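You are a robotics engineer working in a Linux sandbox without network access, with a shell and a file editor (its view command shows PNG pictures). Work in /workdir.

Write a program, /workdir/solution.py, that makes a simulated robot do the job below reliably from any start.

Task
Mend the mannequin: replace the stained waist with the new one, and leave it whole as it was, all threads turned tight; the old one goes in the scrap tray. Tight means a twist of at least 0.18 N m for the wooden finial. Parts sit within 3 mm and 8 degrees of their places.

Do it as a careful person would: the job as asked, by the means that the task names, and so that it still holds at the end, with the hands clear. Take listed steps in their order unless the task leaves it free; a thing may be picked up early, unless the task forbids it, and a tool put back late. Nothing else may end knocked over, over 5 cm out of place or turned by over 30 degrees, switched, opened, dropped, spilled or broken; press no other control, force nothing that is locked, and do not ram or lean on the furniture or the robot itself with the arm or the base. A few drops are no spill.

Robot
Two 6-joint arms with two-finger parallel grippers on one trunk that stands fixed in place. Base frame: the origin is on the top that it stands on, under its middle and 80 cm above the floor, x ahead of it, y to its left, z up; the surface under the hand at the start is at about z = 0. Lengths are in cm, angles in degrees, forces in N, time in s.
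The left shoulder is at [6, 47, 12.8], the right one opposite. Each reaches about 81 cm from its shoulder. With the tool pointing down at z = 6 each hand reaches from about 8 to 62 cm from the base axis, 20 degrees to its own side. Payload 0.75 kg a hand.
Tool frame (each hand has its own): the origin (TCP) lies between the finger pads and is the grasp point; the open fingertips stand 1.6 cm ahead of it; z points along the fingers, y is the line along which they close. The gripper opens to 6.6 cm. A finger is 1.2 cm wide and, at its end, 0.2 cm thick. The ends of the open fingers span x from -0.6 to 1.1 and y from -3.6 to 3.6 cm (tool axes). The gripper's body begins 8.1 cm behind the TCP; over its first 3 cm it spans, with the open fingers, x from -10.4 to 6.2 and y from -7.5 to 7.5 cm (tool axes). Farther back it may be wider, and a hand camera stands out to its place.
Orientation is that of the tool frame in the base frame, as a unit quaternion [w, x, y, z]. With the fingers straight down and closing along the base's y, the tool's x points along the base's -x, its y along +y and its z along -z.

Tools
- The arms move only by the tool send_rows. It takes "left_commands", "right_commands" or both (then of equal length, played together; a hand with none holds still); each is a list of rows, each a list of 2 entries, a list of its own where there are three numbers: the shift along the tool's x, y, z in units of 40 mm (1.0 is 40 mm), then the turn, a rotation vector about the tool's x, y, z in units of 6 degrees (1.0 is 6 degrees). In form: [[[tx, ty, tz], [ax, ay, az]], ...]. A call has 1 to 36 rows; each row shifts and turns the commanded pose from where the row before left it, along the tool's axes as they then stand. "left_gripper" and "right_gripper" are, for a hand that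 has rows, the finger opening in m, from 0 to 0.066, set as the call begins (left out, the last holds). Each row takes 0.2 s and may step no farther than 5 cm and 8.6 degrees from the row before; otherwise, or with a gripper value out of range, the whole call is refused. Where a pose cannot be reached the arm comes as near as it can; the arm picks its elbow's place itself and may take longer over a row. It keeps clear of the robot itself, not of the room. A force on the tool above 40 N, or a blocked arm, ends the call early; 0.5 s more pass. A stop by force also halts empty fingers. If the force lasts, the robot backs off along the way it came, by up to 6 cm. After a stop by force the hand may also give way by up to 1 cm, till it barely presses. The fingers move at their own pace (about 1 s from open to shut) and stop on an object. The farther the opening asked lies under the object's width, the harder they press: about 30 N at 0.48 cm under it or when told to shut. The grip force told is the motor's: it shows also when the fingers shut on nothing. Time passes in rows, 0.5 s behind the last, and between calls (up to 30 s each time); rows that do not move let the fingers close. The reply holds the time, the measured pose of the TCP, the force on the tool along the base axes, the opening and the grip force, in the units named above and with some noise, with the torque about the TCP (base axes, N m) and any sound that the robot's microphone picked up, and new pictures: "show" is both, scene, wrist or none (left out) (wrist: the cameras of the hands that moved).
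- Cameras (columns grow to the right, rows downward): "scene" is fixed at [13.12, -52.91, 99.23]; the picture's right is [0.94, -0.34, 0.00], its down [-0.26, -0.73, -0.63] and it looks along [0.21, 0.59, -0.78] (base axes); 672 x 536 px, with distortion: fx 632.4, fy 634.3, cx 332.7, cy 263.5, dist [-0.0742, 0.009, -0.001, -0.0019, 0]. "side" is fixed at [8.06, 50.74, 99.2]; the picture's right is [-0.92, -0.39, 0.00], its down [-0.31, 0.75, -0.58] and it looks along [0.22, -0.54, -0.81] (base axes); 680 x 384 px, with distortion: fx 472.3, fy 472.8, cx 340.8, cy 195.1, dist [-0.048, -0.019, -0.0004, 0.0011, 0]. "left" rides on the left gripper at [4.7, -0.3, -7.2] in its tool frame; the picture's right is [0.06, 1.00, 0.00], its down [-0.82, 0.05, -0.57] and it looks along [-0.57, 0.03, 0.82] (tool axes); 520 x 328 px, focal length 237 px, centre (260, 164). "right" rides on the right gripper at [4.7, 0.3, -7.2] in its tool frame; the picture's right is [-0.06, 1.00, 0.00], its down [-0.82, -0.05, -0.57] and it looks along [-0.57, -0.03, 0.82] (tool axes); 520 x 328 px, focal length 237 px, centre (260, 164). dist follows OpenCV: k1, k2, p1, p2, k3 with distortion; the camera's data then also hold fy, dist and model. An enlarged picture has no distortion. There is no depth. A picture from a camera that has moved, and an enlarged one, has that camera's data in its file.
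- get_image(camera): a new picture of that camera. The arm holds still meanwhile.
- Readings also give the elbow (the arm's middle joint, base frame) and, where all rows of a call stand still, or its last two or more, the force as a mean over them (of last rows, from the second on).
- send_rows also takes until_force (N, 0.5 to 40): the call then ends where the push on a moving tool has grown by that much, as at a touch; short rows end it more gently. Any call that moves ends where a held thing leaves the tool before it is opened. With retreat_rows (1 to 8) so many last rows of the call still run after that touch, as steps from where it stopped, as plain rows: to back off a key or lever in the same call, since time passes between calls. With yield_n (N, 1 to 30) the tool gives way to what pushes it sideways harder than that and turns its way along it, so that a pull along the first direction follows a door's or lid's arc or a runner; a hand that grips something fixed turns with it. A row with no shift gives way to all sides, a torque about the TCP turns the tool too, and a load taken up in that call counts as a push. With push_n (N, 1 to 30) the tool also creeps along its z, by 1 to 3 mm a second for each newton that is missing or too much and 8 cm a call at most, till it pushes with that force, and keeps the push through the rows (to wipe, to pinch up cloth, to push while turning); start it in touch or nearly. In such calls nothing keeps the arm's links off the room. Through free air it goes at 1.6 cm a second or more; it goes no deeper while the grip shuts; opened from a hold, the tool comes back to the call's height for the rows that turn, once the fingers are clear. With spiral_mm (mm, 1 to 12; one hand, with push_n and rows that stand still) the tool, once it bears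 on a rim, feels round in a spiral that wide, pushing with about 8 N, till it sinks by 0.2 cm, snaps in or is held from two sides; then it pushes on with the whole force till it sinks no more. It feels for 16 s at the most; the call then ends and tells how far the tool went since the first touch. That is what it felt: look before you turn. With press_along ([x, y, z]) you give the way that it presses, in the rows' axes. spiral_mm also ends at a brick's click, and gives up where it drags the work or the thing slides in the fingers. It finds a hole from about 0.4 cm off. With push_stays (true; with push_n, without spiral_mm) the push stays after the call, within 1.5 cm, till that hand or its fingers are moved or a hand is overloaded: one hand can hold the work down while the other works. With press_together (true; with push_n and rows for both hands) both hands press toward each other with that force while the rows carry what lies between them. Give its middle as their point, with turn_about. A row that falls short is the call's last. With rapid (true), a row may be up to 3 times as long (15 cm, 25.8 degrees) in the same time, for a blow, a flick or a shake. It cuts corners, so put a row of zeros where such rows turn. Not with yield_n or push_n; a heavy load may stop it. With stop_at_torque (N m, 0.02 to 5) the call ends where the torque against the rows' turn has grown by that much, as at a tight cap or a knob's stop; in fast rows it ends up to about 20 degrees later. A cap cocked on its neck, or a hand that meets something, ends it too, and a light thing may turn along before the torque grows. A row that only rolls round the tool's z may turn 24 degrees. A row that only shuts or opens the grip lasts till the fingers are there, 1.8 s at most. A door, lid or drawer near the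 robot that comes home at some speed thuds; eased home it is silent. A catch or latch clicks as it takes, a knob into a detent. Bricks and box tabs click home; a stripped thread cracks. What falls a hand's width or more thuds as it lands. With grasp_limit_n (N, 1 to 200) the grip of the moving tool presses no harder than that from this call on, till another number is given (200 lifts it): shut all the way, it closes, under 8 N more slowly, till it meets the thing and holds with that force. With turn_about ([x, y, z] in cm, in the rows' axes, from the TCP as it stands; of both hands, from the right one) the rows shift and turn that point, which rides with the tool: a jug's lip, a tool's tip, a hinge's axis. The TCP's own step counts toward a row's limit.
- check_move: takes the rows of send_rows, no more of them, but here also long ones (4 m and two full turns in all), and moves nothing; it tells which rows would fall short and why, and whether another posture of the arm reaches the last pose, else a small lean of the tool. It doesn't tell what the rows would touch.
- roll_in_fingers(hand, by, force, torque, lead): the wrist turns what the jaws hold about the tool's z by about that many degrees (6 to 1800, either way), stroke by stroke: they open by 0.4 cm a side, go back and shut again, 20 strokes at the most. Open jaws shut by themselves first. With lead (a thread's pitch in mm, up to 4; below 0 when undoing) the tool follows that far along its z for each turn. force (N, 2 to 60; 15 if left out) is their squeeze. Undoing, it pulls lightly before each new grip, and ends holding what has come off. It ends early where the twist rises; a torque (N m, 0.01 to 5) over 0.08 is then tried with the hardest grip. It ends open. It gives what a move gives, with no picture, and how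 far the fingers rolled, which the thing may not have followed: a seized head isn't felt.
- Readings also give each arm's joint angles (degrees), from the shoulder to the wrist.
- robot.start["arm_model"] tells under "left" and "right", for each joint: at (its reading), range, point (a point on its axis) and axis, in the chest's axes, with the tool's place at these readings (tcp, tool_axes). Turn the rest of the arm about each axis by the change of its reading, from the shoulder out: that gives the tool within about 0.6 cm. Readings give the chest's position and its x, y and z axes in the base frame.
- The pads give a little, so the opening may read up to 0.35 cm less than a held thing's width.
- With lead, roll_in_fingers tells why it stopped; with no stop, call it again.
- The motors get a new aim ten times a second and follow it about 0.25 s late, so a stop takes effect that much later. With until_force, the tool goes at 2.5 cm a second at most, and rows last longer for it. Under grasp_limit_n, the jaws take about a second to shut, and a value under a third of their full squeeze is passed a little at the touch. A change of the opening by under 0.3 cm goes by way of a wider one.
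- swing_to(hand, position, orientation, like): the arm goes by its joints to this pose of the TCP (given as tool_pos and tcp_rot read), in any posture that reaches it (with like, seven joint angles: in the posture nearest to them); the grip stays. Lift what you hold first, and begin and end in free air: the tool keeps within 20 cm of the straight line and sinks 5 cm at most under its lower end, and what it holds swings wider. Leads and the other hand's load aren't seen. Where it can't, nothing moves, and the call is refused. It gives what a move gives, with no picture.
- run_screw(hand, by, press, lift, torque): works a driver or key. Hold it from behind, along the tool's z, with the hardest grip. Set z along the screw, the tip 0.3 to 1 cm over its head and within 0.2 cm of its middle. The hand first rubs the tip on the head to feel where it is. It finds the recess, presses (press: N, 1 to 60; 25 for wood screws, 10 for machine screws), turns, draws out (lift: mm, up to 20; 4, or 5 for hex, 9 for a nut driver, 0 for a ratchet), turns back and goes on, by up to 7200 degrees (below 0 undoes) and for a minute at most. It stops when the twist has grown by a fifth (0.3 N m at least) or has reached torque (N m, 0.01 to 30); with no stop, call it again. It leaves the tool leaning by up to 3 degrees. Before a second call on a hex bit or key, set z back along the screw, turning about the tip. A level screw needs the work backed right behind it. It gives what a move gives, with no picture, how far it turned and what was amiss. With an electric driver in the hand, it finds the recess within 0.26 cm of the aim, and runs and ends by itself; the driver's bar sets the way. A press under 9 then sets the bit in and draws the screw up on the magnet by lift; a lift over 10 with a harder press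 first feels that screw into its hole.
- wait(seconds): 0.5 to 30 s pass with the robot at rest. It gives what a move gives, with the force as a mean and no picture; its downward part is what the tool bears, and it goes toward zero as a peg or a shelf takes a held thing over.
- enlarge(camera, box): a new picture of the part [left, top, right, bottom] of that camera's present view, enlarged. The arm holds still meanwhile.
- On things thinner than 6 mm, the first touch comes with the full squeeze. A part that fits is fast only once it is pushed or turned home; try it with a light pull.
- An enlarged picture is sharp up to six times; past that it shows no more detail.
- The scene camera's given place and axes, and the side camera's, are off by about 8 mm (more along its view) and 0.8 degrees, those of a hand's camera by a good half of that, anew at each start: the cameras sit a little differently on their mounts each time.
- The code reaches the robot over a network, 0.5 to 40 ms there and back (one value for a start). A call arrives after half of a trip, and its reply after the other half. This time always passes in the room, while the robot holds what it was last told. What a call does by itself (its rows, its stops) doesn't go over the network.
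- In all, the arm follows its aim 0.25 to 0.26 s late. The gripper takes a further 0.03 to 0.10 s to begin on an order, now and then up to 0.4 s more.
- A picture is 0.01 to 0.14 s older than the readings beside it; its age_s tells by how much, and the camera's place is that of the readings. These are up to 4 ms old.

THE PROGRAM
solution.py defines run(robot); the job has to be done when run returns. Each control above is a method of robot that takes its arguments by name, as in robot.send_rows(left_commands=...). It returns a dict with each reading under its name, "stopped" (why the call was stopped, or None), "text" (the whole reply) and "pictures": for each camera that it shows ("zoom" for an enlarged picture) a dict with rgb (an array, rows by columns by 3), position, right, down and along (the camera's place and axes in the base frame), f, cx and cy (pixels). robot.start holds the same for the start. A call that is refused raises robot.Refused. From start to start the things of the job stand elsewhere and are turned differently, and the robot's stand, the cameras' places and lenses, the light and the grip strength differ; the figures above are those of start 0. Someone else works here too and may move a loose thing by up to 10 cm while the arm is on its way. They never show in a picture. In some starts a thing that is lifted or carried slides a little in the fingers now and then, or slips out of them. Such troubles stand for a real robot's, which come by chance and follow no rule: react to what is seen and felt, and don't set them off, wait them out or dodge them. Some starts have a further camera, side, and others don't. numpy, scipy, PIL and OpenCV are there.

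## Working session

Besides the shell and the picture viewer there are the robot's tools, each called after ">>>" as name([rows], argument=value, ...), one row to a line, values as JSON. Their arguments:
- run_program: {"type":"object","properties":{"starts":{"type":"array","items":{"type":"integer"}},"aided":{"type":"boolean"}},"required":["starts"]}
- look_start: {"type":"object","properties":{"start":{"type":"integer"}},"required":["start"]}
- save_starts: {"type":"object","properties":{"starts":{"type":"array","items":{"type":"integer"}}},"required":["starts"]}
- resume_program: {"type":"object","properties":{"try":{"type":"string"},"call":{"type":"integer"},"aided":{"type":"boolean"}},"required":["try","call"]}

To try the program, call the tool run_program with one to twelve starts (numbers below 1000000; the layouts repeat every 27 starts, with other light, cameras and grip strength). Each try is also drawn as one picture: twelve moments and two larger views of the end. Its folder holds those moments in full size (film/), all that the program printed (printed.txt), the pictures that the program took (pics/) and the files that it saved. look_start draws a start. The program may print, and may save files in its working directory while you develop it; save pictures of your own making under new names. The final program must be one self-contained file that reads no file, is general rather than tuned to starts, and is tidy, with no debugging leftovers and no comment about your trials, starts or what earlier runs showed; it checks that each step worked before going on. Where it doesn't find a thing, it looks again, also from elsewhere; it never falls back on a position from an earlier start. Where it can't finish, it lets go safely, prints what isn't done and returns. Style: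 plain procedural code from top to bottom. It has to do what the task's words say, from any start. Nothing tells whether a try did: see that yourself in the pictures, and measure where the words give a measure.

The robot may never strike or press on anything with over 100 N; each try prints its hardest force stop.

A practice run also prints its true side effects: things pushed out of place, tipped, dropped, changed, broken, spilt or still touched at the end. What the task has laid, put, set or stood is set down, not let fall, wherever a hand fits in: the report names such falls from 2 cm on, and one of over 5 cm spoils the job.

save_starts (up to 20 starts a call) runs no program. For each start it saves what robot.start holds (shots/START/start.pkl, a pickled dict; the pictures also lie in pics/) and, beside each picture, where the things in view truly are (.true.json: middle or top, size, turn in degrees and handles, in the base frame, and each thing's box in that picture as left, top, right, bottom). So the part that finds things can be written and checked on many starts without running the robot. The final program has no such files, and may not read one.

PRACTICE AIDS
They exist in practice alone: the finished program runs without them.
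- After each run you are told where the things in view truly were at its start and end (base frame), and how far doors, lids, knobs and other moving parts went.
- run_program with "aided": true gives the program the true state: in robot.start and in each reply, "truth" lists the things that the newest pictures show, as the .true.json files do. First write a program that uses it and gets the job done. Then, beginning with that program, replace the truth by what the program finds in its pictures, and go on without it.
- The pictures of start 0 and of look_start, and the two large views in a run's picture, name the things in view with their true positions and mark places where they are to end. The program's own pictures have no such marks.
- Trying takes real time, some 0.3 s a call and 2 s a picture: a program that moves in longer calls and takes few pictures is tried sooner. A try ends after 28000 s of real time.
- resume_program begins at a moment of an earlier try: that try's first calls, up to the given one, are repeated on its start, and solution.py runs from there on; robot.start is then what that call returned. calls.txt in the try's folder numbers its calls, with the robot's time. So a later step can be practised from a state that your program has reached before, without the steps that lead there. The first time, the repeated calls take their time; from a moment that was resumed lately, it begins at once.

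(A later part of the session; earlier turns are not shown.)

```bash
cd /workdir; cat dev/p2_vision.py
```

```text
# ---------------------------------------------------------------- pictures

PLANES = np.float32([[0.35, 1, 1], [0.45, 0, -1], [0.2, -1, 0]])


def view_of(picture):
    """A picture with its camera's data and its logarithmic planes: light, red less blue, red less green."""
    frame = pose(picture["position"], np.stack([picture[k] for k in ("right", "down", "along")], 1))
    frame[:3, :3] = Rotation.from_matrix(frame[:3, :3]).as_matrix()
    rgb = picture["rgb"].astype(np.float32) + 20
    return {"frame": frame, "f": np.array([picture["f"], picture.get("fy", picture["f"])]),
            "centre": np.array([picture["cx"], picture["cy"]]) - 0.5, "dist": picture.get("dist", np.zeros(5)),
            "rgb": rgb, "planes": np.log(rgb) @ PLANES, "size": np.array(rgb.shape[1::-1])}


def project(view, points):
    local = (np.asarray(points, float) - view["frame"][:3, 3]) @ view["frame"][:3, :3]
    flat = np.clip(local[..., :2] / np.maximum(local[..., 2:], 0.1), -1.6, 1.6)
    if np.any(view["dist"]):
        k1, k2, p1, p2, _ = view["dist"]
        x, y = flat[..., 0], flat[..., 1]
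        r2 = np.minimum(x * x + y * y, 1.2)
        scale = 1 + k1 * r2 + k2 * r2 * r2
        flat = np.stack([x * scale + 2 * p1 * x * y + p2 * (r2 + 2 * x * x),
                         y * scale + 2 * p2 * x * y + p1 * (r2 + 2 * y * y)], -1)
    return view["centre"] + view["f"] * flat


def in_picture(view, pixels, margin=2):
    return np.all((pixels > margin) & (pixels < view["size"] - 1 - margin), -1)


def sample(image, pixels):
    """The image's values at a two-dimensional array of pixel positions."""
    return cv2.remap(image, pixels.astype(np.float32), None, cv2.INTER_LINEAR,
                     borderMode=cv2.BORDER_REPLICATE)


def pixels_per_cm(view, point):
    return view["f"][0] / max(1.0, (point - view["frame"][:3, 3]) @ view["frame"][:3, 2])


# ---------------------------------------------------------------- what a shape looks like

def surface(shape, level, angle):
    """Points on a stack of rings; level counts the rings from the foot, angle goes round."""
    rings = shape["rings"]
    z, a, b, offset = (np.interp(level, np.arange(len(rings)), column) for column in rings.T)
    x, y = np.cos(angle), np.sin(angle)
    return np.stack(np.broadcast_arrays(a * x, b * y + offset * np.abs(y), z), -1)


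def skin(shape):
    """Points all round the rings of a shape."""
    return surface(shape, np.arange(len(shape["rings"]))[:, None], np.radians(np.arange(0, 360, 15))).reshape(-1, 3)


def facing(shape, level, angle, eye):
    """The cosine between the surface's normal and the line of sight."""
    point = surface(shape, level, angle)
    normal = np.cross(surface(shape, level, angle + 1e-3) - point, surface(shape, level + 1e-3, angle) - point)
    return np.sum(unit(normal * 1e6) * unit(eye - point), -1)


def contains(shape, points, margin):
    z, a, b, offset = shape["rings"].T
    height = points[..., 2]
    x = points[..., 0] / np.maximum(np.interp(height, z, a) - margin, 1e-3)
    depth = np.interp(height, z, b) + np.sign(points[..., 1]) * np.interp(height, z, offset)
    y = points[..., 1] / np.maximum(depth - margin, 1e-3)
    return (height > z[0] + margin) & (height < z[-1] - margin) & (x * x + y * y < 1)


def ring_marks(shape, eye, spacing):
    """Level, angle, direction (0 upward, 1 round) and kind of the lines that show on a shape."""
    rings, marks = shape["rings"], []
    last = len(rings) - 1
    count = int(np.clip(2 * np.pi * rings[:, 1:3].mean() / spacing, 24, 120))
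    angles = (np.arange(count) + 0.5) * 2 * np.pi / count
    for band in range(last):
        count = max(1, int(np.linalg.norm(rings[band + 1, :3] - rings[band, :3]) / spacing))
        levels = band + (np.arange(count) + 0.5) / count
        cosine = facing(shape, levels[:, None], angles[None], eye)
        following = np.roll(cosine, -1, 1)
        for i, j in zip(*np.nonzero(cosine * following < 0)):
            share = cosine[i, j] / (cosine[i, j] - following[i, j])
            marks.append((levels[i], angles[j] + share * (angles[1] - angles[0]), 0, EDGE))
        for seam, kind in shape.get("seams", ()):
            shown = facing(shape, levels, np.radians(seam), eye) > 0.3
            marks += [(level, np.radians(seam), 0, kind) for level in levels[shown]]
    for ring in range(last + 1):
        below = facing(shape, ring - 0.01, angles, eye) > 0 if ring else np.full(len(angles), eye[2] < rings[0, 0])
        above = (facing(shape, ring + 0.01, angles, eye) > 0 if ring < last
                 else np.full(len(angles), eye[2] > rings[-1, 0]))
        every = max(1, int(rings[:, 1:3].mean() / max(rings[ring, 1:3].mean(), 0.1)))
        marks += [(ring, angle, 1, EDGE) for angle in angles[below != above][::every]]
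        if ring in (0, last):
            marks += [(ring, angle, 1, CREASE) for angle in angles[below & above][::every]]
    return np.array(marks, float).reshape(-1, 4)


def along_line(start, end, spacing):
    start, end = np.array(start, float), np.array(end, float)
    count = max(2, int(np.linalg.norm(end - start) / spacing))
    points = start + ((np.arange(count) + 0.5) / count)[:, None] * (end - start)
    return points, np.tile(unit(end - start), (count, 1))


def shape_lines(shape, eye, spacing):
    """Points, directions and kinds of the lines on a shape, in its own frame, seen from the eye."""
    pieces = []
    if "rings" in shape:
        level, angle, around, kind = ring_marks(shape, eye, spacing).T
        points = surface(shape, level, angle)
        ahead = surface(shape, level + 1e-3 * (1 - around), angle + 1e-3 * around)
        pieces.append((points, unit((ahead - points) * 1e3), kind))
    for start, end, one_side, other_side in shape.get("edges", ()):
        sight = unit(eye - np.array(start))
        shown = [sight @ side > 0.02 for side in (one_side, other_side)]
        if any(shown):
            points, directions = along_line(start, end, spacing / 2)
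            pieces.append((points, directions, np.full(len(points), CREASE if all(shown) else EDGE)))
    if not pieces:
        return np.zeros((0, 3)), np.zeros((0, 3)), np.zeros(0)
    return tuple(np.concatenate(column) for column in zip(*pieces))


def hidden(points, eye, solids):
    """Which points lie behind one of the solids, each a shape with its pose."""
    reach = np.linalg.norm(eye - points, axis=1)
    steps = np.geomspace(0.12, np.minimum(0.95 * reach, 45), 48).T
    rays = points[:, None] + steps[..., None] * unit(eye - points)[:, None]
    result = np.zeros(len(points), bool)
    for shape, frame in solids:
        if "rings" in shape:
            result |= contains(shape, carry(inverse(frame), rays), 0.03).any(1)
        elif "opening" in shape:
            x, y, z = np.moveaxis(carry(inverse(frame), rays), -1, 0)
            back, out = FINGERTIP + 0.1 - z, np.abs(y) - shape["opening"] / 2
            result |= ((back > 0) & (np.abs(x) < 0.8 + 0.45 * back) & (out > 0) & (out < 0.6 + 0.5 * back)).any(1)
    return result


def body_lines(view, body, frame, others=(), spacing=None):
    """The visible lines of a body (shapes with their poses in it), in the body's frame."""
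    eye = view["frame"][:3, 3]
    solids = [(shape, frame @ place) for shape, place in body]
    spacing = spacing or max(0.1, 5 / pixels_per_cm(view, solids[-1][1][:3, 3]))
    points, directions, kinds, owners = [], [], [], []
    for index, (shape, place) in enumerate(body):
        point, direction, kind = shape_lines(shape, carry(inverse(frame @ place), eye), spacing)
        points.append(carry(place, point))
        directions.append(direction @ place[:3, :3].T)
        kinds.append(kind)
        owners.append(np.full(len(kind), index))
    points, directions, kinds, owners = map(np.concatenate, (points, directions, kinds, owners))
    placed = carry(frame, points)
    keep = in_picture(view, project(view, placed), 4)
    keep &= np.abs(np.sum(directions @ frame[:3, :3].T * unit(placed - eye), 1)) < 0.97
    keep[keep] = ~hidden(placed[keep], eye, solids + list(others))
    return points[keep], directions[keep], kinds[keep].astype(int), owners[keep]


def line_pixels(view, frame, points, directions):
    pixels = project(view, carry(frame, points))
    tangents = unit(project(view, carry(frame, points + 0.01 * directions)) - pixels)
    return pixels, tangents


def line_evidence(view, pixels, tangents, kinds, scale, reach):
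    """How strongly (0 to 1) each line shows at each half-pixel offset across it."""
    widths = {SEAM: max(1.3, 0.075 * scale), TAPE: max(1.6, 0.19 * scale)}
    pad = max(12, int(2 * max(widths.values())) + 5)
    offsets = np.arange(-2 * reach - pad, 2 * reach + pad + 1) / 2
    normals = tangents[:, ::-1] * [1, -1]
    grid = pixels[:, None] + offsets[None, :, None] * normals[:, None]
    profile = sum(sample(view["rgb"], grid + k * tangents[:, None]) for k in (-2, -1, 0, 1, 2)) / 5
    profile = cv2.GaussianBlur(profile, (7, 1), 1.0)
    rise = (np.roll(profile, -2, 1) - np.roll(profile, 2, 1)) / cv2.GaussianBlur(profile, (41, 1), 9.0)
    rise, profile = np.linalg.norm(rise @ PLANES * [1, 1.6, 1.6], axis=-1), np.log(profile) @ PLANES
    strength = rise / np.where(kinds == CREASE, 0.08, 0.11)[:, None]
    for kind, limit in ((SEAM, 0.07), (TAPE, 0.45)):
        gap = int(round(2 * widths[kind]))
        light = cv2.blur(profile[..., 0], (gap // 4 * 2 + 1, 1))
        left, right = np.roll(light, gap, 1) - light, np.roll(light, -gap, 1) - light
        dip = np.minimum((left + right) / 2, 1.6 * np.minimum(left, right))
        strength = np.where((kinds == kind)[:, None], np.maximum(dip, 0) / limit, strength)
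    strength = np.where(in_picture(view, grid, 1), strength, 0)
    return offsets[pad:-pad], normals, strength[:, pad:-pad]


def line_peaks(offsets, strength):
    """The four best places of each line, to a fraction of a pixel, and their worth."""
    left, middle, right = strength[:, :-2], strength[:, 1:-1], strength[:, 2:]
    peak = np.where((middle > left) & (middle >= right), middle, 0)
    shift = np.clip(0.25 * (left - right) / np.minimum(left - 2 * middle + right, -1e-6), -0.25, 0.25)
    best = np.argsort(-peak, 1)[:, :4]
    peak = np.take_along_axis(peak, best, 1)
    return np.take_along_axis(offsets[1:-1] + shift, best, 1), peak ** 2 / (1 + peak ** 2)


def refine(views, body, frame, prior, spread, pivot, others=(), reaches=(8, 5, 3)):
    """Draws the body's lines onto those in the views; gives the pose, the share of lines met and the covariance.

    The pose is held to the prior by the spread (cm and degrees) about the pivot, a point of the body."""
    for reach in reaches:
        centre = carry(frame, pivot)
        slopes, places, worth, noise = [], [], [], []
        for view in views:
            points, directions, kinds, _ = body_lines(view, body, frame, others)
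            if len(points) < 8:
                continue
            scale = pixels_per_cm(view, carry(frame, points.mean(0)))
            pixels, tangents = line_pixels(view, frame, points, directions)
            offsets, normals, strength = line_evidence(view, pixels, tangents, kinds, scale, reach + 1)
            place, value = line_peaks(offsets, strength)
            moved = [project(view, carry(stepped(frame, 0.01 * axis, centre), points)) for axis in np.eye(6)]
            slopes.append(np.stack([np.sum((m - pixels) * normals, 1) / 0.01 for m in moved], 1))
            places.append(place)
            worth.append(value)
            noise.append(np.full(len(points), 0.45 + 0.012 * scale))
        if not slopes:
            return frame, 0.0, None
        slopes, places, worth, noise = map(np.concatenate, (slopes, places, worth, noise))
        away = np.concatenate([centre - carry(prior, pivot), turn_of(frame[:3, :3] @ prior[:3, :3].T)])
        stiffness, step = np.diag(1 / np.square(spread)), np.zeros(6)
        for width in np.geomspace(reach / 2, reach / 6, 7):
            width = np.maximum(width, noise)
            misses = places - (slopes @ step)[:, None]
            votes = worth * np.exp(-0.5 * (misses / width[:, None]) ** 2)
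            total = votes.sum(1) + 1e-9
            weights = total / (total + 0.25) / (3 * width) ** 2
            pull = slopes.T @ (weights * (votes * misses).sum(1) / total) - stiffness @ (away + step)
            covariance = np.linalg.inv(slopes.T @ (weights[:, None] * slopes) + stiffness)
            step += covariance @ pull
        frame = stepped(frame, step, centre)
    misses = places - (slopes @ step)[:, None]
    return frame, float((worth * np.exp(-0.5 * (misses / (1.5 * noise[:, None])) ** 2)).max(1).mean()), covariance


def table_white(view):
    """The colour of the bare table top, as this camera shows it."""
    x, y = np.meshgrid(np.arange(8.0, 56), np.arange(-60.0, 60))
    pixels = project(view, np.stack([x, y, 0 * x], -1))
    values = sample(view["planes"], pixels)[in_picture(view, pixels)]
    values = values[values[:, 0] > np.percentile(values[:, 0], 45)]
    return np.median(values[values[:, 0] <= np.percentile(values[:, 0], 85)], 0)


def colour_map(view, colour):
    """How well (0 to 1) each pixel has this colour."""
    values = cv2.GaussianBlur(view["planes"], (0, 0), 0.8) - view["white"]
    low, high = np.array(COLOURS[colour], np.float32).T
    inside = np.minimum(values - low, high - values) / np.float32([0.3, 0.06, 0.04]) + 0.5
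    return np.clip(inside.min(-1), 0, 1).astype(np.float32)


def line_maps(view, scale, kinds):
    """For each kind of line and each of eight directions, how strongly it shows at each pixel."""
    def slope(image, dx, dy):
        return cv2.Sobel(image, cv2.CV_32F, dx, dy, ksize=3, scale=1 / (8 if dx + dy == 1 else 4))

    maps = {}
    for kind in kinds:
        blur = {SEAM: max(0.8, 0.045 * scale), TAPE: max(1.0, 0.1 * scale)}.get(kind, max(0.8, 0.03 * scale))
        image = cv2.GaussianBlur(view["planes"] * np.float32([1, 1.6, 1.6]), (0, 0), blur)
        size = np.hypot(blur, 0.7)
        if kind == EDGE:
            gx, gy = slope(image, 1, 0), slope(image, 0, 1)
            xx, xy, yy = (np.sum(product, -1) for product in (gx * gx, gx * gy, gy * gy))
        else:
            gx, gy, xx, xy, yy = (slope(image[..., 0], *order) for order in ((1, 0), (0, 1), (2, 0), (1, 1), (0, 2)))
        for direction in range(8):
            c, s = float(np.cos(direction * np.pi / 8)), float(np.sin(direction * np.pi / 8))
            across, along = s * s * xx - 2 * s * c * xy + c * c * yy, c * c * xx + 2 * s * c * xy + s * s * yy
            if kind == EDGE:
                strength = (np.sqrt(np.abs(across)) - 1.5 * np.sqrt(np.abs(along))) * size / 0.035
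            else:
                strength = (across - np.abs(along)) * size ** 2 - np.abs(c * gy - s * gx) * size
                strength /= 0.025 if kind == SEAM else 0.2
            strength = np.maximum(strength, 0).astype(np.float32) ** 2
            maps[kind, direction] = strength / (1 + strength)
    return maps


def body_patches(view, body, frame, others):
    """Points spread over the visible surface of a body, in its frame, and their colours."""
    eye, points, colours = view["frame"][:3, 3], [np.zeros((0, 3))], []
    for shape, place in body:
        if "rings" in shape and "colour" in shape:
            rings = shape["rings"]
            heights = np.linspace(rings[0, 0], rings[-1, 0], 7)[1:-1:2]
            level, angle = np.meshgrid(np.interp(heights, rings[:, 0], np.arange(len(rings))), np.arange(0.2, 6.3, 0.45))
            shown = facing(shape, level, angle, carry(inverse(frame @ place), eye)) > 0.25
            found = [surface(shape, level[shown], angle[shown])]
            for end, sign in ((0, -1), (len(rings) - 1, 1)):
                if "seams" in shape and sign * (carry(inverse(frame @ place), eye)[2] - rings[end, 0]) > 3:
                    found.append(surface(shape, end, np.arange(0.2, 6.3, 0.45)) * [0.75, 0.75, 1])
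            points.append(carry(place, np.concatenate(found)))
            colours += [shape["colour"]] * len(points[-1])
    points = np.concatenate(points)
    keep = ~hidden(carry(frame, points), eye, [(shape, frame @ place) for shape, place in body] + list(others))
    return points[keep], np.array(colours)[keep]


def search(view, body, priors, spread, pivot, others=(), tries=40):
    """Slides the body over the whole range of each prior; gives the best poses with their priors."""
    scale = pixels_per_cm(view, carry(priors[0], pivot))
    sets = [body_lines(view, body, prior, others) for prior in priors]
    extent = max([np.ptp(lines[0], axis=0).max() for lines in sets if len(lines[0])], default=0)
    if extent == 0:
        return []
    shrink = min(1.0, 70 / (extent * scale))
    reach = int(np.clip(3 * max(spread[:3]) * scale * shrink, 4, 60))
    cell = int(round(2 / shrink)) | 1
    size = tuple(int(n) for n in np.round(view["size"] * shrink))
    ratio = np.array(size) / view["size"]

    def coarse(image, widen):
        image = cv2.resize(cv2.dilate(image, np.ones((cell, cell))) if widen else image, size, interpolation=cv2.INTER_AREA)
        if widen:
            image = cv2.GaussianBlur(image, (0, 0), 0.7) - 0.6 * cv2.GaussianBlur(image, (0, 0), 6)
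        return cv2.copyMakeBorder(image, *[2 * reach + 1] * 4, cv2.BORDER_CONSTANT, value=0 if widen else 0.3)

    kinds = {EDGE} | {kind for lines in sets for kind in lines[2] if kind != CREASE}
    maps = {key: coarse(image, True) for key, image in line_maps(view, scale, kinds).items()}
    maps.update({(colour, 0): 0.5 * coarse(colour_map(view, colour), False)
                 for colour in {shape["colour"] for shape, _ in body if "colour" in shape}})
    shifts = np.arange(-reach, reach + 1)
    shifts = np.stack(np.meshgrid(shifts, shifts), -1) / (scale * shrink) @ view["frame"][:3, :2].T
    generator, found = np.random.default_rng(0), []
    for prior, (points, directions, kinds, _) in zip(priors, sets):
        if len(points) < 20:
            continue
        chosen = generator.permutation(len(points))[:200]
        points, directions, kinds = points[chosen], directions[chosen], np.where(kinds == CREASE, EDGE, kinds)[chosen]
        patches, colours = body_patches(view, body, prior, others)
        weights = np.r_[np.full(len(points), 1 / len(points)), np.full(len(patches), 1 / max(1, len(patches)))]
        for attempt in range(tries):
            step = generator.normal(size=6) * spread * (attempt > 0)
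            step[:3] = (step[:3] @ view["frame"][:3, 2]) * view["frame"][:3, 2]
            frame = stepped(prior, step, carry(prior, pivot))
            pixels, tangents = line_pixels(view, frame, points, directions)
            keys = list(zip(kinds, np.round(np.arctan2(*tangents.T[::-1]) * 8 / np.pi).astype(int) % 8))
            keys += [(colour, 0) for colour in colours]
            pixels = np.concatenate([pixels, project(view, carry(frame, patches))])
            cells = np.clip(np.round((pixels + 0.5) * ratio - 0.5).astype(int) + reach + 1, 0, np.array(size) + 2 * reach + 1)
            score = -0.006 * (np.sum(((shifts + step[:3]) / spread[:3]) ** 2, -1) + np.sum((step[3:] / spread[3:]) ** 2))
            for key, (u, v), weight in zip(keys, cells, weights):
                score += weight * maps[key][v:v + 2 * reach + 1, u:u + 2 * reach + 1]
            best = np.unravel_index(np.argmax(score), score.shape)
            found.append((score[best], shifted(frame, shifts[best]), prior))
    found.sort(key=lambda entry: -entry[0])
    return [(frame, prior, 1 / shrink) for _, frame, prior in found]


def locate(views, body, priors, spread, pivot, others=(), tries=40, rivals=3):
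    """The pose of the body that suits the views best, near one of the priors, with its score and covariance."""
    spread, pivot, best, started = np.array(spread, float), np.array(pivot, float), (priors[0], 0.0, None), []
    corners = pivot + 3 * np.r_[np.eye(3), -np.eye(3)]
    for frame, prior, cell in search(views[0], body, priors, spread, pivot, others, tries):
        if any(np.abs(carry(frame, corners) - carry(other, corners)).max() < 0.5 for other in started):
            continue
        started.append(frame)
        reaches = (int(2.5 * cell) + 4, int(1.5 * cell) + 3, int(0.7 * cell) + 3, 3)
        best = max(best, refine(views, body, frame, prior, spread, pivot, others, reaches), key=lambda fit: fit[1])
        if len(started) == rivals:
            break
    return best
```

```bash
cd /workdir; cat dev/p3_kin.py dev/p4_motion.py dev/p5_plan.py
```

```text
# ---------------------------------------------------------------- the arms' geometry

SIDE = {"left": 1, "right": -1}
UPPER_ARM, FOREARM, HAND = np.array([5.955, 30.0]), 30.0, 20.0
PAD = np.array([0.47, 0, 0.96])
JOINT_LOW = np.array([-170, -100, 20, -168, 10, -168])
JOINT_HIGH = np.array([170, 67, 155, 168, 122, 168])


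def shoulder_of(hand):
    return np.array([6.0, 47.0 * SIDE[hand], 12.8])


def arm_chain(hand, joints):
    """The elbow, the wrist and the tool's pose at these joint angles."""
    base = turn([0, 0, joints[0]])
    elbow = shoulder_of(hand) + base @ turn([0, joints[1], 0]) @ [UPPER_ARM[0], 0, UPPER_ARM[1]]
    forearm = base @ turn([0, joints[1] + joints[2], 0])
    wrist = elbow + FOREARM * forearm[:, 2]
    axes = forearm @ turn([0, 0, joints[3]]) @ turn([0, joints[4], 0]) @ turn([0, 0, joints[5]])
    return elbow, wrist, pose(wrist + HAND * axes[:, 2], axes)


def joints_for(hand, tool):
    """The joint angles for a tool pose, with the elbow up and the wrist not flipped, or None."""
    reach = tool[:3, 3] - HAND * tool[:3, 2] - shoulder_of(hand)
    out, span, upper = np.hypot(*reach[:2]), np.linalg.norm(reach), np.linalg.norm(UPPER_ARM)
    cosine = (span ** 2 - upper ** 2 - FOREARM ** 2) / (2 * upper * FOREARM)
    if abs(cosine) >= 1:
        return None
    bend, offset = np.arccos(cosine), np.arctan2(*UPPER_ARM)
    lift = np.arctan2(out, reach[2]) - np.arctan2(FOREARM * np.sin(bend), upper + FOREARM * cosine)
    first = [heading(reach), np.degrees(lift - offset), np.degrees(bend + offset)]
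    rest = (turn([0, 0, first[0]]) @ turn([0, first[1] + first[2], 0])).T @ tool[:3, :3]
    return np.array(first + [heading(rest[:, 2]), np.degrees(np.arccos(np.clip(rest[2, 2], -1, 1))),
                             heading([-rest[2, 0], rest[2, 1]])])


def tool_pose(place, bearing, lean):
    """The tool with its pads at the place, leaning from straight down toward the bearing, its camera below."""
    return pose(place, turn([0, 0, bearing]) @ turn([0, 180 - lean, 0])) @ pose(-PAD)


def backed(tool, distance):
    return tool @ pose([0, 0, -distance])


# ---------------------------------------------------------------- moving the arms

ARMS = {}
JOINT_FRICTION = np.array([0.15, 0.6, 0.3, 0.15, 0.25, 0.15])
JOINT_PLAY = np.array([0.15, 0.12, 0.2, 0.5, 0.4, 0.5])
ERROR_SPREAD = np.array([1.5, 1.5, 1.5, 3, 2, 3, 1.5, 1.5, 0.3])
ERROR_DRIFT = np.array([0.05, 0.05, 0.05, 0.15, 0.15, 0.15, 0.05, 0.05, 0.05])
FULLY_OPEN = 6.6


def note(reply):
    for hand, arm in ARMS.items():
        if hand + "_tool_pos" in reply:
            w, x, y, z = reply[hand + "_tcp_rot"]
            arm["read"] = pose(reply[hand + "_tool_pos"], Rotation.from_quat([x, y, z, w]).as_matrix())
            arm["joints"] = joints_for(hand, arm["read"])
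            arm["opening"] = reply[hand + "_grip_width"]
            arm["force"] = np.array(reply[hand + "_contact_force"])
            arm["torque"] = np.array(reply[hand + "_ft_torque"])
    return reply


def set_up_arms(robot):
    """An arm's error is what its six joints (degrees) and its foot (cm) differ by from the readings."""
    for hand, side in SIDE.items():
        axes = [[0.06 * side, -0.8118, -0.5808], [0.9982, 0.049 * side, 0.0344 * side], [0, -0.5818, 0.8133]]
        ARMS[hand] = {"mount": pose([4.94, -0.3 * side, -7.3], Rotation.from_matrix(axes).as_matrix()),
                      "white": table_white(view_of(robot.start["pictures"][hand])),
                      "sag": np.array([0, -0.5, 0, 0, 0, 0]), "error": np.zeros(9),
                      "doubt": np.diag(ERROR_SPREAD ** 2), "held": None, "barred": []}
    note(robot.start)
    for arm in ARMS.values():
        arm["aim"] = arm["read"]


def tool_of(hand, change=0):
    """Where the tool truly is, as far as the arm's error is known."""
    error = ARMS[hand]["error"] + change
    return shifted(arm_chain(hand, ARMS[hand]["joints"] + error[:6])[2], error[6:])


def posture_for(hand, tool):
    """The joint readings at which the tool truly has this pose, or None."""
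    error = ARMS[hand]["error"]
    joints = joints_for(hand, shifted(tool, -error[6:]))
    return None if joints is None else joints - error[:6]


def send(robot, hand, aims, **options):
    """Sends the hand's command through these poses; gives the reason if it was stopped."""
    arm, rows, last = ARMS[hand], [], ARMS[hand]["aim"]
    for aim in aims:
        for following in between(last, aim, 4.9, 8.5):
            step = inverse(last) @ following
            rows.append([(step[:3, 3] / 4).tolist(), (turn_of(step[:3, :3]) / 6).tolist()])
            last = following
    for first in range(0, len(rows), 36):
        reply = note(robot.send_rows(**{hand + "_commands": rows[first:first + 36]}, **options))
        if reply["stopped"] or "out of reach" in reply["text"]:
            arm["aim"] = arm["read"]
            return "out of reach" if "out of reach" in reply["text"] else reply["stopped"]
    arm["aim"] = last
    return None


def follow(robot, hand, path, learn=True, **options):
    """Plays a path of joint angles, each joint's command leading by as much as friction holds it back."""
    arm = ARMS[hand]
    if any(joints is None for joints in path):
        return "out of reach"
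    angles = np.array([arm["joints"]] + path)
    steps = np.diff(angles, axis=0)
    travelled = np.abs(angles[1:] - angles[np.maximum(np.arange(len(steps)) - 2, 0)])
    leads = arm["sag"] + JOINT_FRICTION * np.sign(steps) * np.clip(travelled / JOINT_PLAY, 0, 1)
    commands = list(angles[1:] + leads)
    commands[-1:] = [commands[-1] - share * steps[-1] for share in (0.4, 0.15, 0.04, 0)]
    stopped = send(robot, hand, [arm_chain(hand, command)[2] for command in commands], **options)
    if stopped == "out of reach":
        arm["barred"].append(path[-1])
    if learn and not stopped:
        arm["sag"] = np.clip(arm["sag"] + 0.7 * (path[-1] - arm["joints"]), -3, 3)
    return stopped


def expect_free(stopped):
    if stopped:
        raise Setback("the arm was stopped: " + stopped)


def glide(robot, hand, goal, step=1.5, learn=True):
    """Moves the tool in a straight line."""
    expect_free(follow(robot, hand, [posture_for(hand, tool) for tool in between(tool_of(hand), goal, step)], learn))


def settle(robot, hand, goal, step=1.5, within=0.15):
    """Moves the tool in a straight line and corrects it till it is there."""
    for _ in range(3):
        glide(robot, hand, goal, step)
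        if np.all(gap(tool_of(hand), goal) < [within, 7 * within]):
            break


def set_grip(robot, hand, opening, force=200):
    send(robot, hand, [ARMS[hand]["aim"]], **{hand + "_gripper": opening / 100}, grasp_limit_n=force)


# ---------------------------------------------------------------- where things are, and room for the arms

THINGS = {}  # the poses of what stands on the table
STACK = {}  # the heights of the parts on the stand's post
TABLE_GRID = (85, 50)
TABLE = np.array([(7.0 + column, row - 42.0, 0.0) for row, column in np.ndindex(TABLE_GRID)])
PARKING = np.all((np.abs(TABLE - [34, 0, 0]) <= [16, 32, 0]) & (TABLE % 2 == 0), 1)
TRUNK = {"blocks": [(0, 0, 50, 4.5, 4.5, 50), (0, 0, 6, 6, 6, 6), (6, 47, 8, 11, 11, 8), (6, -47, 8, 11, 11, 8)]}
FRONT_LIMIT = 57
HAND_BALLS = np.array([(0.5, 3.6, 0.7, 0.8), (0.5, -3.6, 0.7, 0.8), (0.3, 4.4, -2, 1.5), (0.3, -4.4, -2, 1.5),
                       (0, 5, -5.5, 2), (0, -5, -5.5, 2), (4.9, 0, -7.6, 1.5), (3, 0, -10.5, 2.5),
                       (0, 5.3, -9.8, 2.3), (0, -5.3, -9.8, 2.3), (0, 0, -10.5, 3), (-5, 0, -10.3, 2.3),
                       (-8.5, 0, -10.2, 2.1), (0, 0, -15, 3.5)])
GRIP_HEIGHT = {"finial": 1.1, "neck": 1.25, "shoulder": 1.25, "bust": 2.9, "stained waist": 2.4, "new waist": 2.4}
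ROUND = ("finial", "neck")
HOVER = 8


def frame_of(name):
    return THINGS[name] if name in THINGS else shifted(THINGS["stand"], STACK[name] * UP)


def forget(name):
    THINGS.pop(name, None)
    STACK.pop(name, None)


def body_of(name, without=None):
    """A thing as shapes with their poses in it; the stand counts with the parts on it."""
    if name != "stand":
        return [(SHAPES[name], np.eye(4))]
    top = max(height + SHAPES[part]["size"][2] for part, height in STACK.items())
    return [(shape, np.eye(4)) for shape in post_above(top) + [SHAPES["base"]]] + [
        (SHAPES[part], pose(height * UP)) for part, height in STACK.items() if part != without]


def solids(without=None):
    """The shapes of all known things but one, with their poses."""
    return [(shape, frame @ place) for name, frame in THINGS.items() if name != without
            for shape, place in body_of(name, without)]


def obstacles(without=None):
    blocks = [(inverse(frame @ pose(block[:3])), block[3:])
              for shape, frame in solids(without) + [(TRUNK, np.eye(4))] for block in shape["blocks"]]
    return tuple(map(np.array, zip(*blocks)))


def distances(points, blocks):
    """How far each point lies from the nearest block."""
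    frames, halves = blocks
    local = np.abs(np.einsum("bij,pj->pbi", frames[:, :3, :3], points) + frames[:, :3, 3])
    radius = halves[:, :2].min(1)
    aside = np.linalg.norm(np.maximum(local[..., :2] - halves[:, :2] + radius[:, None], 0), axis=-1) - radius
    above = local[..., 2] - halves[:, 2]
    return np.where((aside > 0) & (above > 0), np.hypot(aside, above), np.maximum(aside, above)).min(1)


def arm_balls(hand, joints, held=None):
    """The middles and radii of balls that enclose the hand, the forearm and what is held."""
    error = ARMS[hand]["error"]
    elbow, wrist, tool = arm_chain(hand, joints + error[:6])
    balls = [np.c_[carry(tool, HAND_BALLS[:, :3]), HAND_BALLS[:, 3]], np.c_[np.linspace(wrist, elbow, 7), np.full(7, 4)]]
    if held:
        length, depth, height = SHAPES[held[0]]["size"]
        middles = [(x * (length - depth), 0, max(height / 2, depth - 0.5)) for x in (-1, 0, 1)]
        balls.append(np.c_[carry(tool @ held[1], middles), np.full(3, depth + 0.3)])
    balls = np.concatenate(balls)
    return balls[:, :3] + error[6:], balls[:, 3]


def room(hand, joints, blocks, held=None):
    """The least distance of the arm, and of what it holds, from the things and the table."""
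    points, radii = arm_balls(hand, joints, held)
    return min((distances(points, blocks) - radii).min(), (points[:, 2] - radii)[2:].min(),
               (FRONT_LIMIT + 0.3 * points[:, 2] - points[:, 0] - radii).min())


def leeway(joints):
    """How many degrees the joints have left to their limits."""
    return -1 if joints is None else np.minimum(joints - JOINT_LOW, JOINT_HIGH - joints).min()


def ease(hand, tools, blocks, held=None):
    """How comfortably (up to 30) the arm takes all these tool poses; 0 if it cannot."""
    postures = []
    for tool in tools:
        postures.append(posture_for(hand, tool))
        if leeway(postures[-1]) <= 0 or any(np.abs(postures[-1] - other).max() < 10 for other in ARMS[hand]["barred"]):
            return 0
    least = min(room(hand, joints, blocks, held) for joints in postures)
    return 0 if least < 0.3 else min(20, *map(leeway, postures)) * min(1.5, 0.5 + least / 2)


def best_pose(hands, tools):
    """The hand and the pose that it takes most comfortably; the earlier poses are preferred."""
    blocks = obstacles()
    choices = [(min(15, ease(hand, [tool], blocks, ARMS[hand]["held"])), hand, tool) for tool in tools for hand in hands]
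    best = max(choices, key=lambda choice: choice[0])
    if best[0] == 0:
        raise Setback("no pose to look from is within reach")
    return best[1:]


def strides(start, end):
    """How many rows it takes from one posture to another."""
    return np.max(np.abs(end - start) / [4, 4, 5, 7, 7, 7], -1)


def joint_path(start, end):
    return list(np.linspace(start, end, int(strides(start, end)) + 2)[1:])


def postures_above(hand, tool):
    """Postures with the tool raised to several heights, drawn toward the shoulder where it has to be."""
    inward = unit((shoulder_of(hand) - tool[:3, 3]) * [1, 1, 0])
    found = []
    for height, least in ((20, 0), (30, 0), (40, 0), (tool[2, 3] + 4, 8), (36, 12)):
        raised = (posture_for(hand, shifted(tool, (height - tool[2, 3]) * UP + pull * inward))
                  for pull in range(least, 25, 4))
        if height > tool[2, 3]:
            found += [joints for joints in raised if leeway(joints) > 0][:1]
    return found


def is_clear(hand, start, end, blocks):
    """Whether the arm keeps its distance on the way between two postures; near a tight end less will do."""
    held, path = ARMS[hand]["held"], joint_path(start, end)
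    first, last = (room(hand, joints, blocks, held) - 0.4 for joints in (start, end))
    return all(room(hand, joints, blocks, held) > min(2.5, first + 0.2 * done, last + 0.2 * (len(path) - done))
               for done, joints in enumerate(path, 1))


def travel(robot, hand, goal):
    """Takes the arm by its joints to a pose, on the shortest way that keeps clear of the things."""
    arm, side, blocks, end = ARMS[hand], SIDE[hand], obstacles(), posture_for(hand, goal)
    if end is None:
        raise Setback("a pose is out of reach")
    stops = postures_above(hand, tool_of(hand)) + postures_above(hand, goal)
    stops += [joints_for(hand, tool_pose([x, y * side, z], bearing * side, 30))
              for x in (16, 26, 38) for y in (14, 30) for z in (24, 38) for bearing in (-35, -90)]
    stops = [joints for joints in stops if leeway(joints) > 0 and room(hand, joints, blocks, arm["held"]) > 2]
    stops = np.array([arm["joints"], end] + stops)
    lengths = strides(stops[:, None], stops[None]) + 2
    while True:
        following = dijkstra(lengths, indices=1, return_predecessors=True)[1]
        if following[0] < 0:
            arm["barred"].append(end)
            raise Setback("there is no free way for the " + hand + " arm")
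        legs = [(0, following[0])]
        while legs[-1][1] != 1:
            legs.append((legs[-1][1], following[legs[-1][1]]))
        blocked = [(i, j) for i, j in legs if not is_clear(hand, stops[i], stops[j], blocks)]
        if not blocked:
            return expect_free(follow(robot, hand, [joints for i, j in legs for joints in joint_path(stops[i], stops[j])]))
        for i, j in blocked:
            lengths[i, j] = lengths[j, i] = np.inf


def rest(robot, hand):
    """Takes the arm aside, where it hides nothing."""
    goal = tool_pose([47, 57 * SIDE[hand], 14], 14 * SIDE[hand], 0)
    if gap(tool_of(hand), goal)[0] > 4:
        travel(robot, hand, goal)


def make_room_for(robot, hand):
    for other in SIDE:
        if other != hand:
            rest(robot, other)


# ---------------------------------------------------------------- choosing grips and places

def grip_point(name):
    rings, height = SHAPES[name]["rings"], GRIP_HEIGHT[name]
    return np.array([0, np.interp(height, rings[:, 0], rings[:, 3]), height])


def grips_for(name):
    """The ways to hold a part: the hand, how well the way is liked and the tool's pose in the part's frame.

    Sections are held across their depth; the round parts can be held from any side."""
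    leans = {20: 0.9, 45: 0.3, 60: 0.25} if name == "finial" else {45: 1, 58: 0.93, 32: 0.93, 12: 0.83}
    bearings = range(0, 360, 45 if name in ROUND else 180)
    return [(hand, liking * (0.3 if name == "neck" and bearing % 180 else 1), tool_pose(grip_point(name), bearing, lean))
            for lean, liking in leans.items() for hand in SIDE for bearing in bearings]


def over_post(frame):
    return np.linalg.norm(frame[:2, 3] - THINGS["stand"][:2, 3]) < 2


def raised(frame):
    """Where a part is clear of the post, or of its neighbours on the table."""
    height = POST_TOP + 2.5 if over_post(frame) else 7.5 + 2.5 * (1 - frame[2, 2])
    return shifted(frame, (height - frame[2, 3]) * UP)


def tipped(name, angle):
    """A part's pose on the table when it is tipped by this angle about its length."""
    frame = pose(axes=turn([angle, 0, 0]))
    return shifted(frame, -carry(frame, SHAPES[name]["size"][2] / 2 * UP) * [1, 1, 0]
                   - carry(frame, skin(SHAPES[name]))[:, 2].min() * UP)


def has_fallen(frame):
    return tilt_of(frame) > 25


def usable(grips, frame, blocks):
    """The grips by which a part can be taken from, or set at, this pose, each with its ease; the best first."""
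    rated = []
    for way in grips:
        hand, liking, grip = way
        tool = frame @ grip
        tools = [tool, backed(tool, HOVER / 2), backed(tool, HOVER), between(tool, raised(frame) @ grip, 6)[0],
                 raised(frame) @ grip]
        line = np.linspace(shoulder_of(hand), frame[:3, 3], 20) - THINGS["stand"][:3, 3]
        passing = 1 if over_post(frame) else min(1, np.linalg.norm(line[:-2, :2], axis=1).min() / 15) ** 2
        rated.append((ease(hand, tools, blocks) * passing * liking, way))
    return sorted((entry for entry in rated if entry[0] > 0), key=lambda entry: -entry[0])


def parking_places(name, near, bare):
    """Places on the bare table with room round them for the part and the fingers, the best first."""
    length = SHAPES[name]["size"][0]
    chosen = PARKING & (bare > length + 1.5)
    places = TABLE[chosen]
    around = distances(places + UP, obstacles(name)) - length
    cost = 0.15 * np.linalg.norm(places - near, axis=1) - np.minimum(around, 8) - 2 * np.minimum(bare[chosen], 6.5)
    return places[around > 1.5][np.argsort(cost[around > 1.5])]


def plan_parking(name, takes, gives, near, bare, resting=np.eye(4)):
    """A place on the table that a part can be set at by one of the takes, and taken from by one of the gives."""
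    blocks, best = obstacles(name), (0, None, None)
    for place in parking_places(name, near, bare)[:100]:
        for yaw in range(0, 360, 30):
            frame = upright(*place, yaw) @ resting
            leg = usable(takes, frame, blocks)
            onward = usable(gives, frame, blocks) if leg and gives else leg
            if onward and min(leg[0][0], onward[0][0]) > best[0]:
                best = min(leg[0][0], onward[0][0]), leg[0][1], frame
        if best[0] and best[0] > 16 * best[1][1]:
            break
    return best


def plan_leg(name, goals, bare):
    """The grip and the end pose for a part: one of the goals, or else a place on the table on the way."""
    blocks, grips = obstacles(name), grips_for(name)
    takes = usable(grips, frame_of(name), blocks)
    direct = [(min(taking, giving), way, goal) for taking, way in takes for goal in goals
              for giving, _ in usable([way], goal, blocks)]
    best = max(direct, key=lambda choice: choice[0], default=(0,))
    gives = {id(way): (rating, way) for goal in goals[:3] for rating, way in usable(grips, goal, blocks)}
    gives = sorted(gives.values(), key=lambda entry: -entry[0])
    for share in (0.6, 0.1):
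        if takes and best[0] <= 6:
            firsts, seconds = ([way for rating, way in rated if rating > share * rated[0][0]] for rated in (takes, gives))
            rating, way, place = plan_parking(name, firsts[:4], seconds, frame_of(name)[:3, 3], bare)
            for taking, taken in takes:
                if taken is way and min(rating, taking) > best[0]:
                    best = min(rating, taking), way, place
    if best[0] == 0:
        raise Setback("there is no way to move the " + name)
    return best[1:]


def plan_righting(name, bare):
    """The grip and the end pose that turn a fallen part by a quarter toward standing upright.

    A round part swings about the line between the pads. A section is rolled about its length,
    far enough to settle the rest of the way by itself."""
    frame, (_, depth, height), blocks = THINGS[name], SHAPES[name]["size"], obstacles(name)
    tilt, best = 180 if tilt_of(frame) > 145 else 90, (0,)
    up = heading(frame[2, :3]) - 90
    for yaw in range(0, 360, 90) if tilt == 180 else [up if name in ROUND else 180 * round(up / 180)]:
        turned_up = upright(0, 0, 0, yaw)
        if name in ROUND:
            grips = [tool_pose(grip_point(name), yaw - 90, tilt - less) @ upright(0, 0, 0, roll)
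                     for less in (45, 35, 55) for roll in (0, 180)]
        else:
            point = [0, depth - 1.6, height / 2] if tilt == 90 else [0, 0, 1.3]
            grips = [turned_up @ pose(point, turn([-tilt, 0, 0])) @ tool_pose([0, 0, 0], bearing, 0)
                     for bearing in (0, 180) if yaw % 180 == 0]
        resting = tipped(name, tilt - (90 if name in ROUND else 60)) @ inverse(turned_up)
        takes = [way for _, way in usable([(hand, 1, grip) for grip in grips for hand in SIDE], frame, blocks)]
        if takes:
            best = max(best, plan_parking(name, takes[:3], [], frame[:3, 3], bare, resting), key=lambda plan: plan[0])
    if best[0] == 0:
        raise Setback("there is no way to stand up the " + name)
    return best[1:]
```

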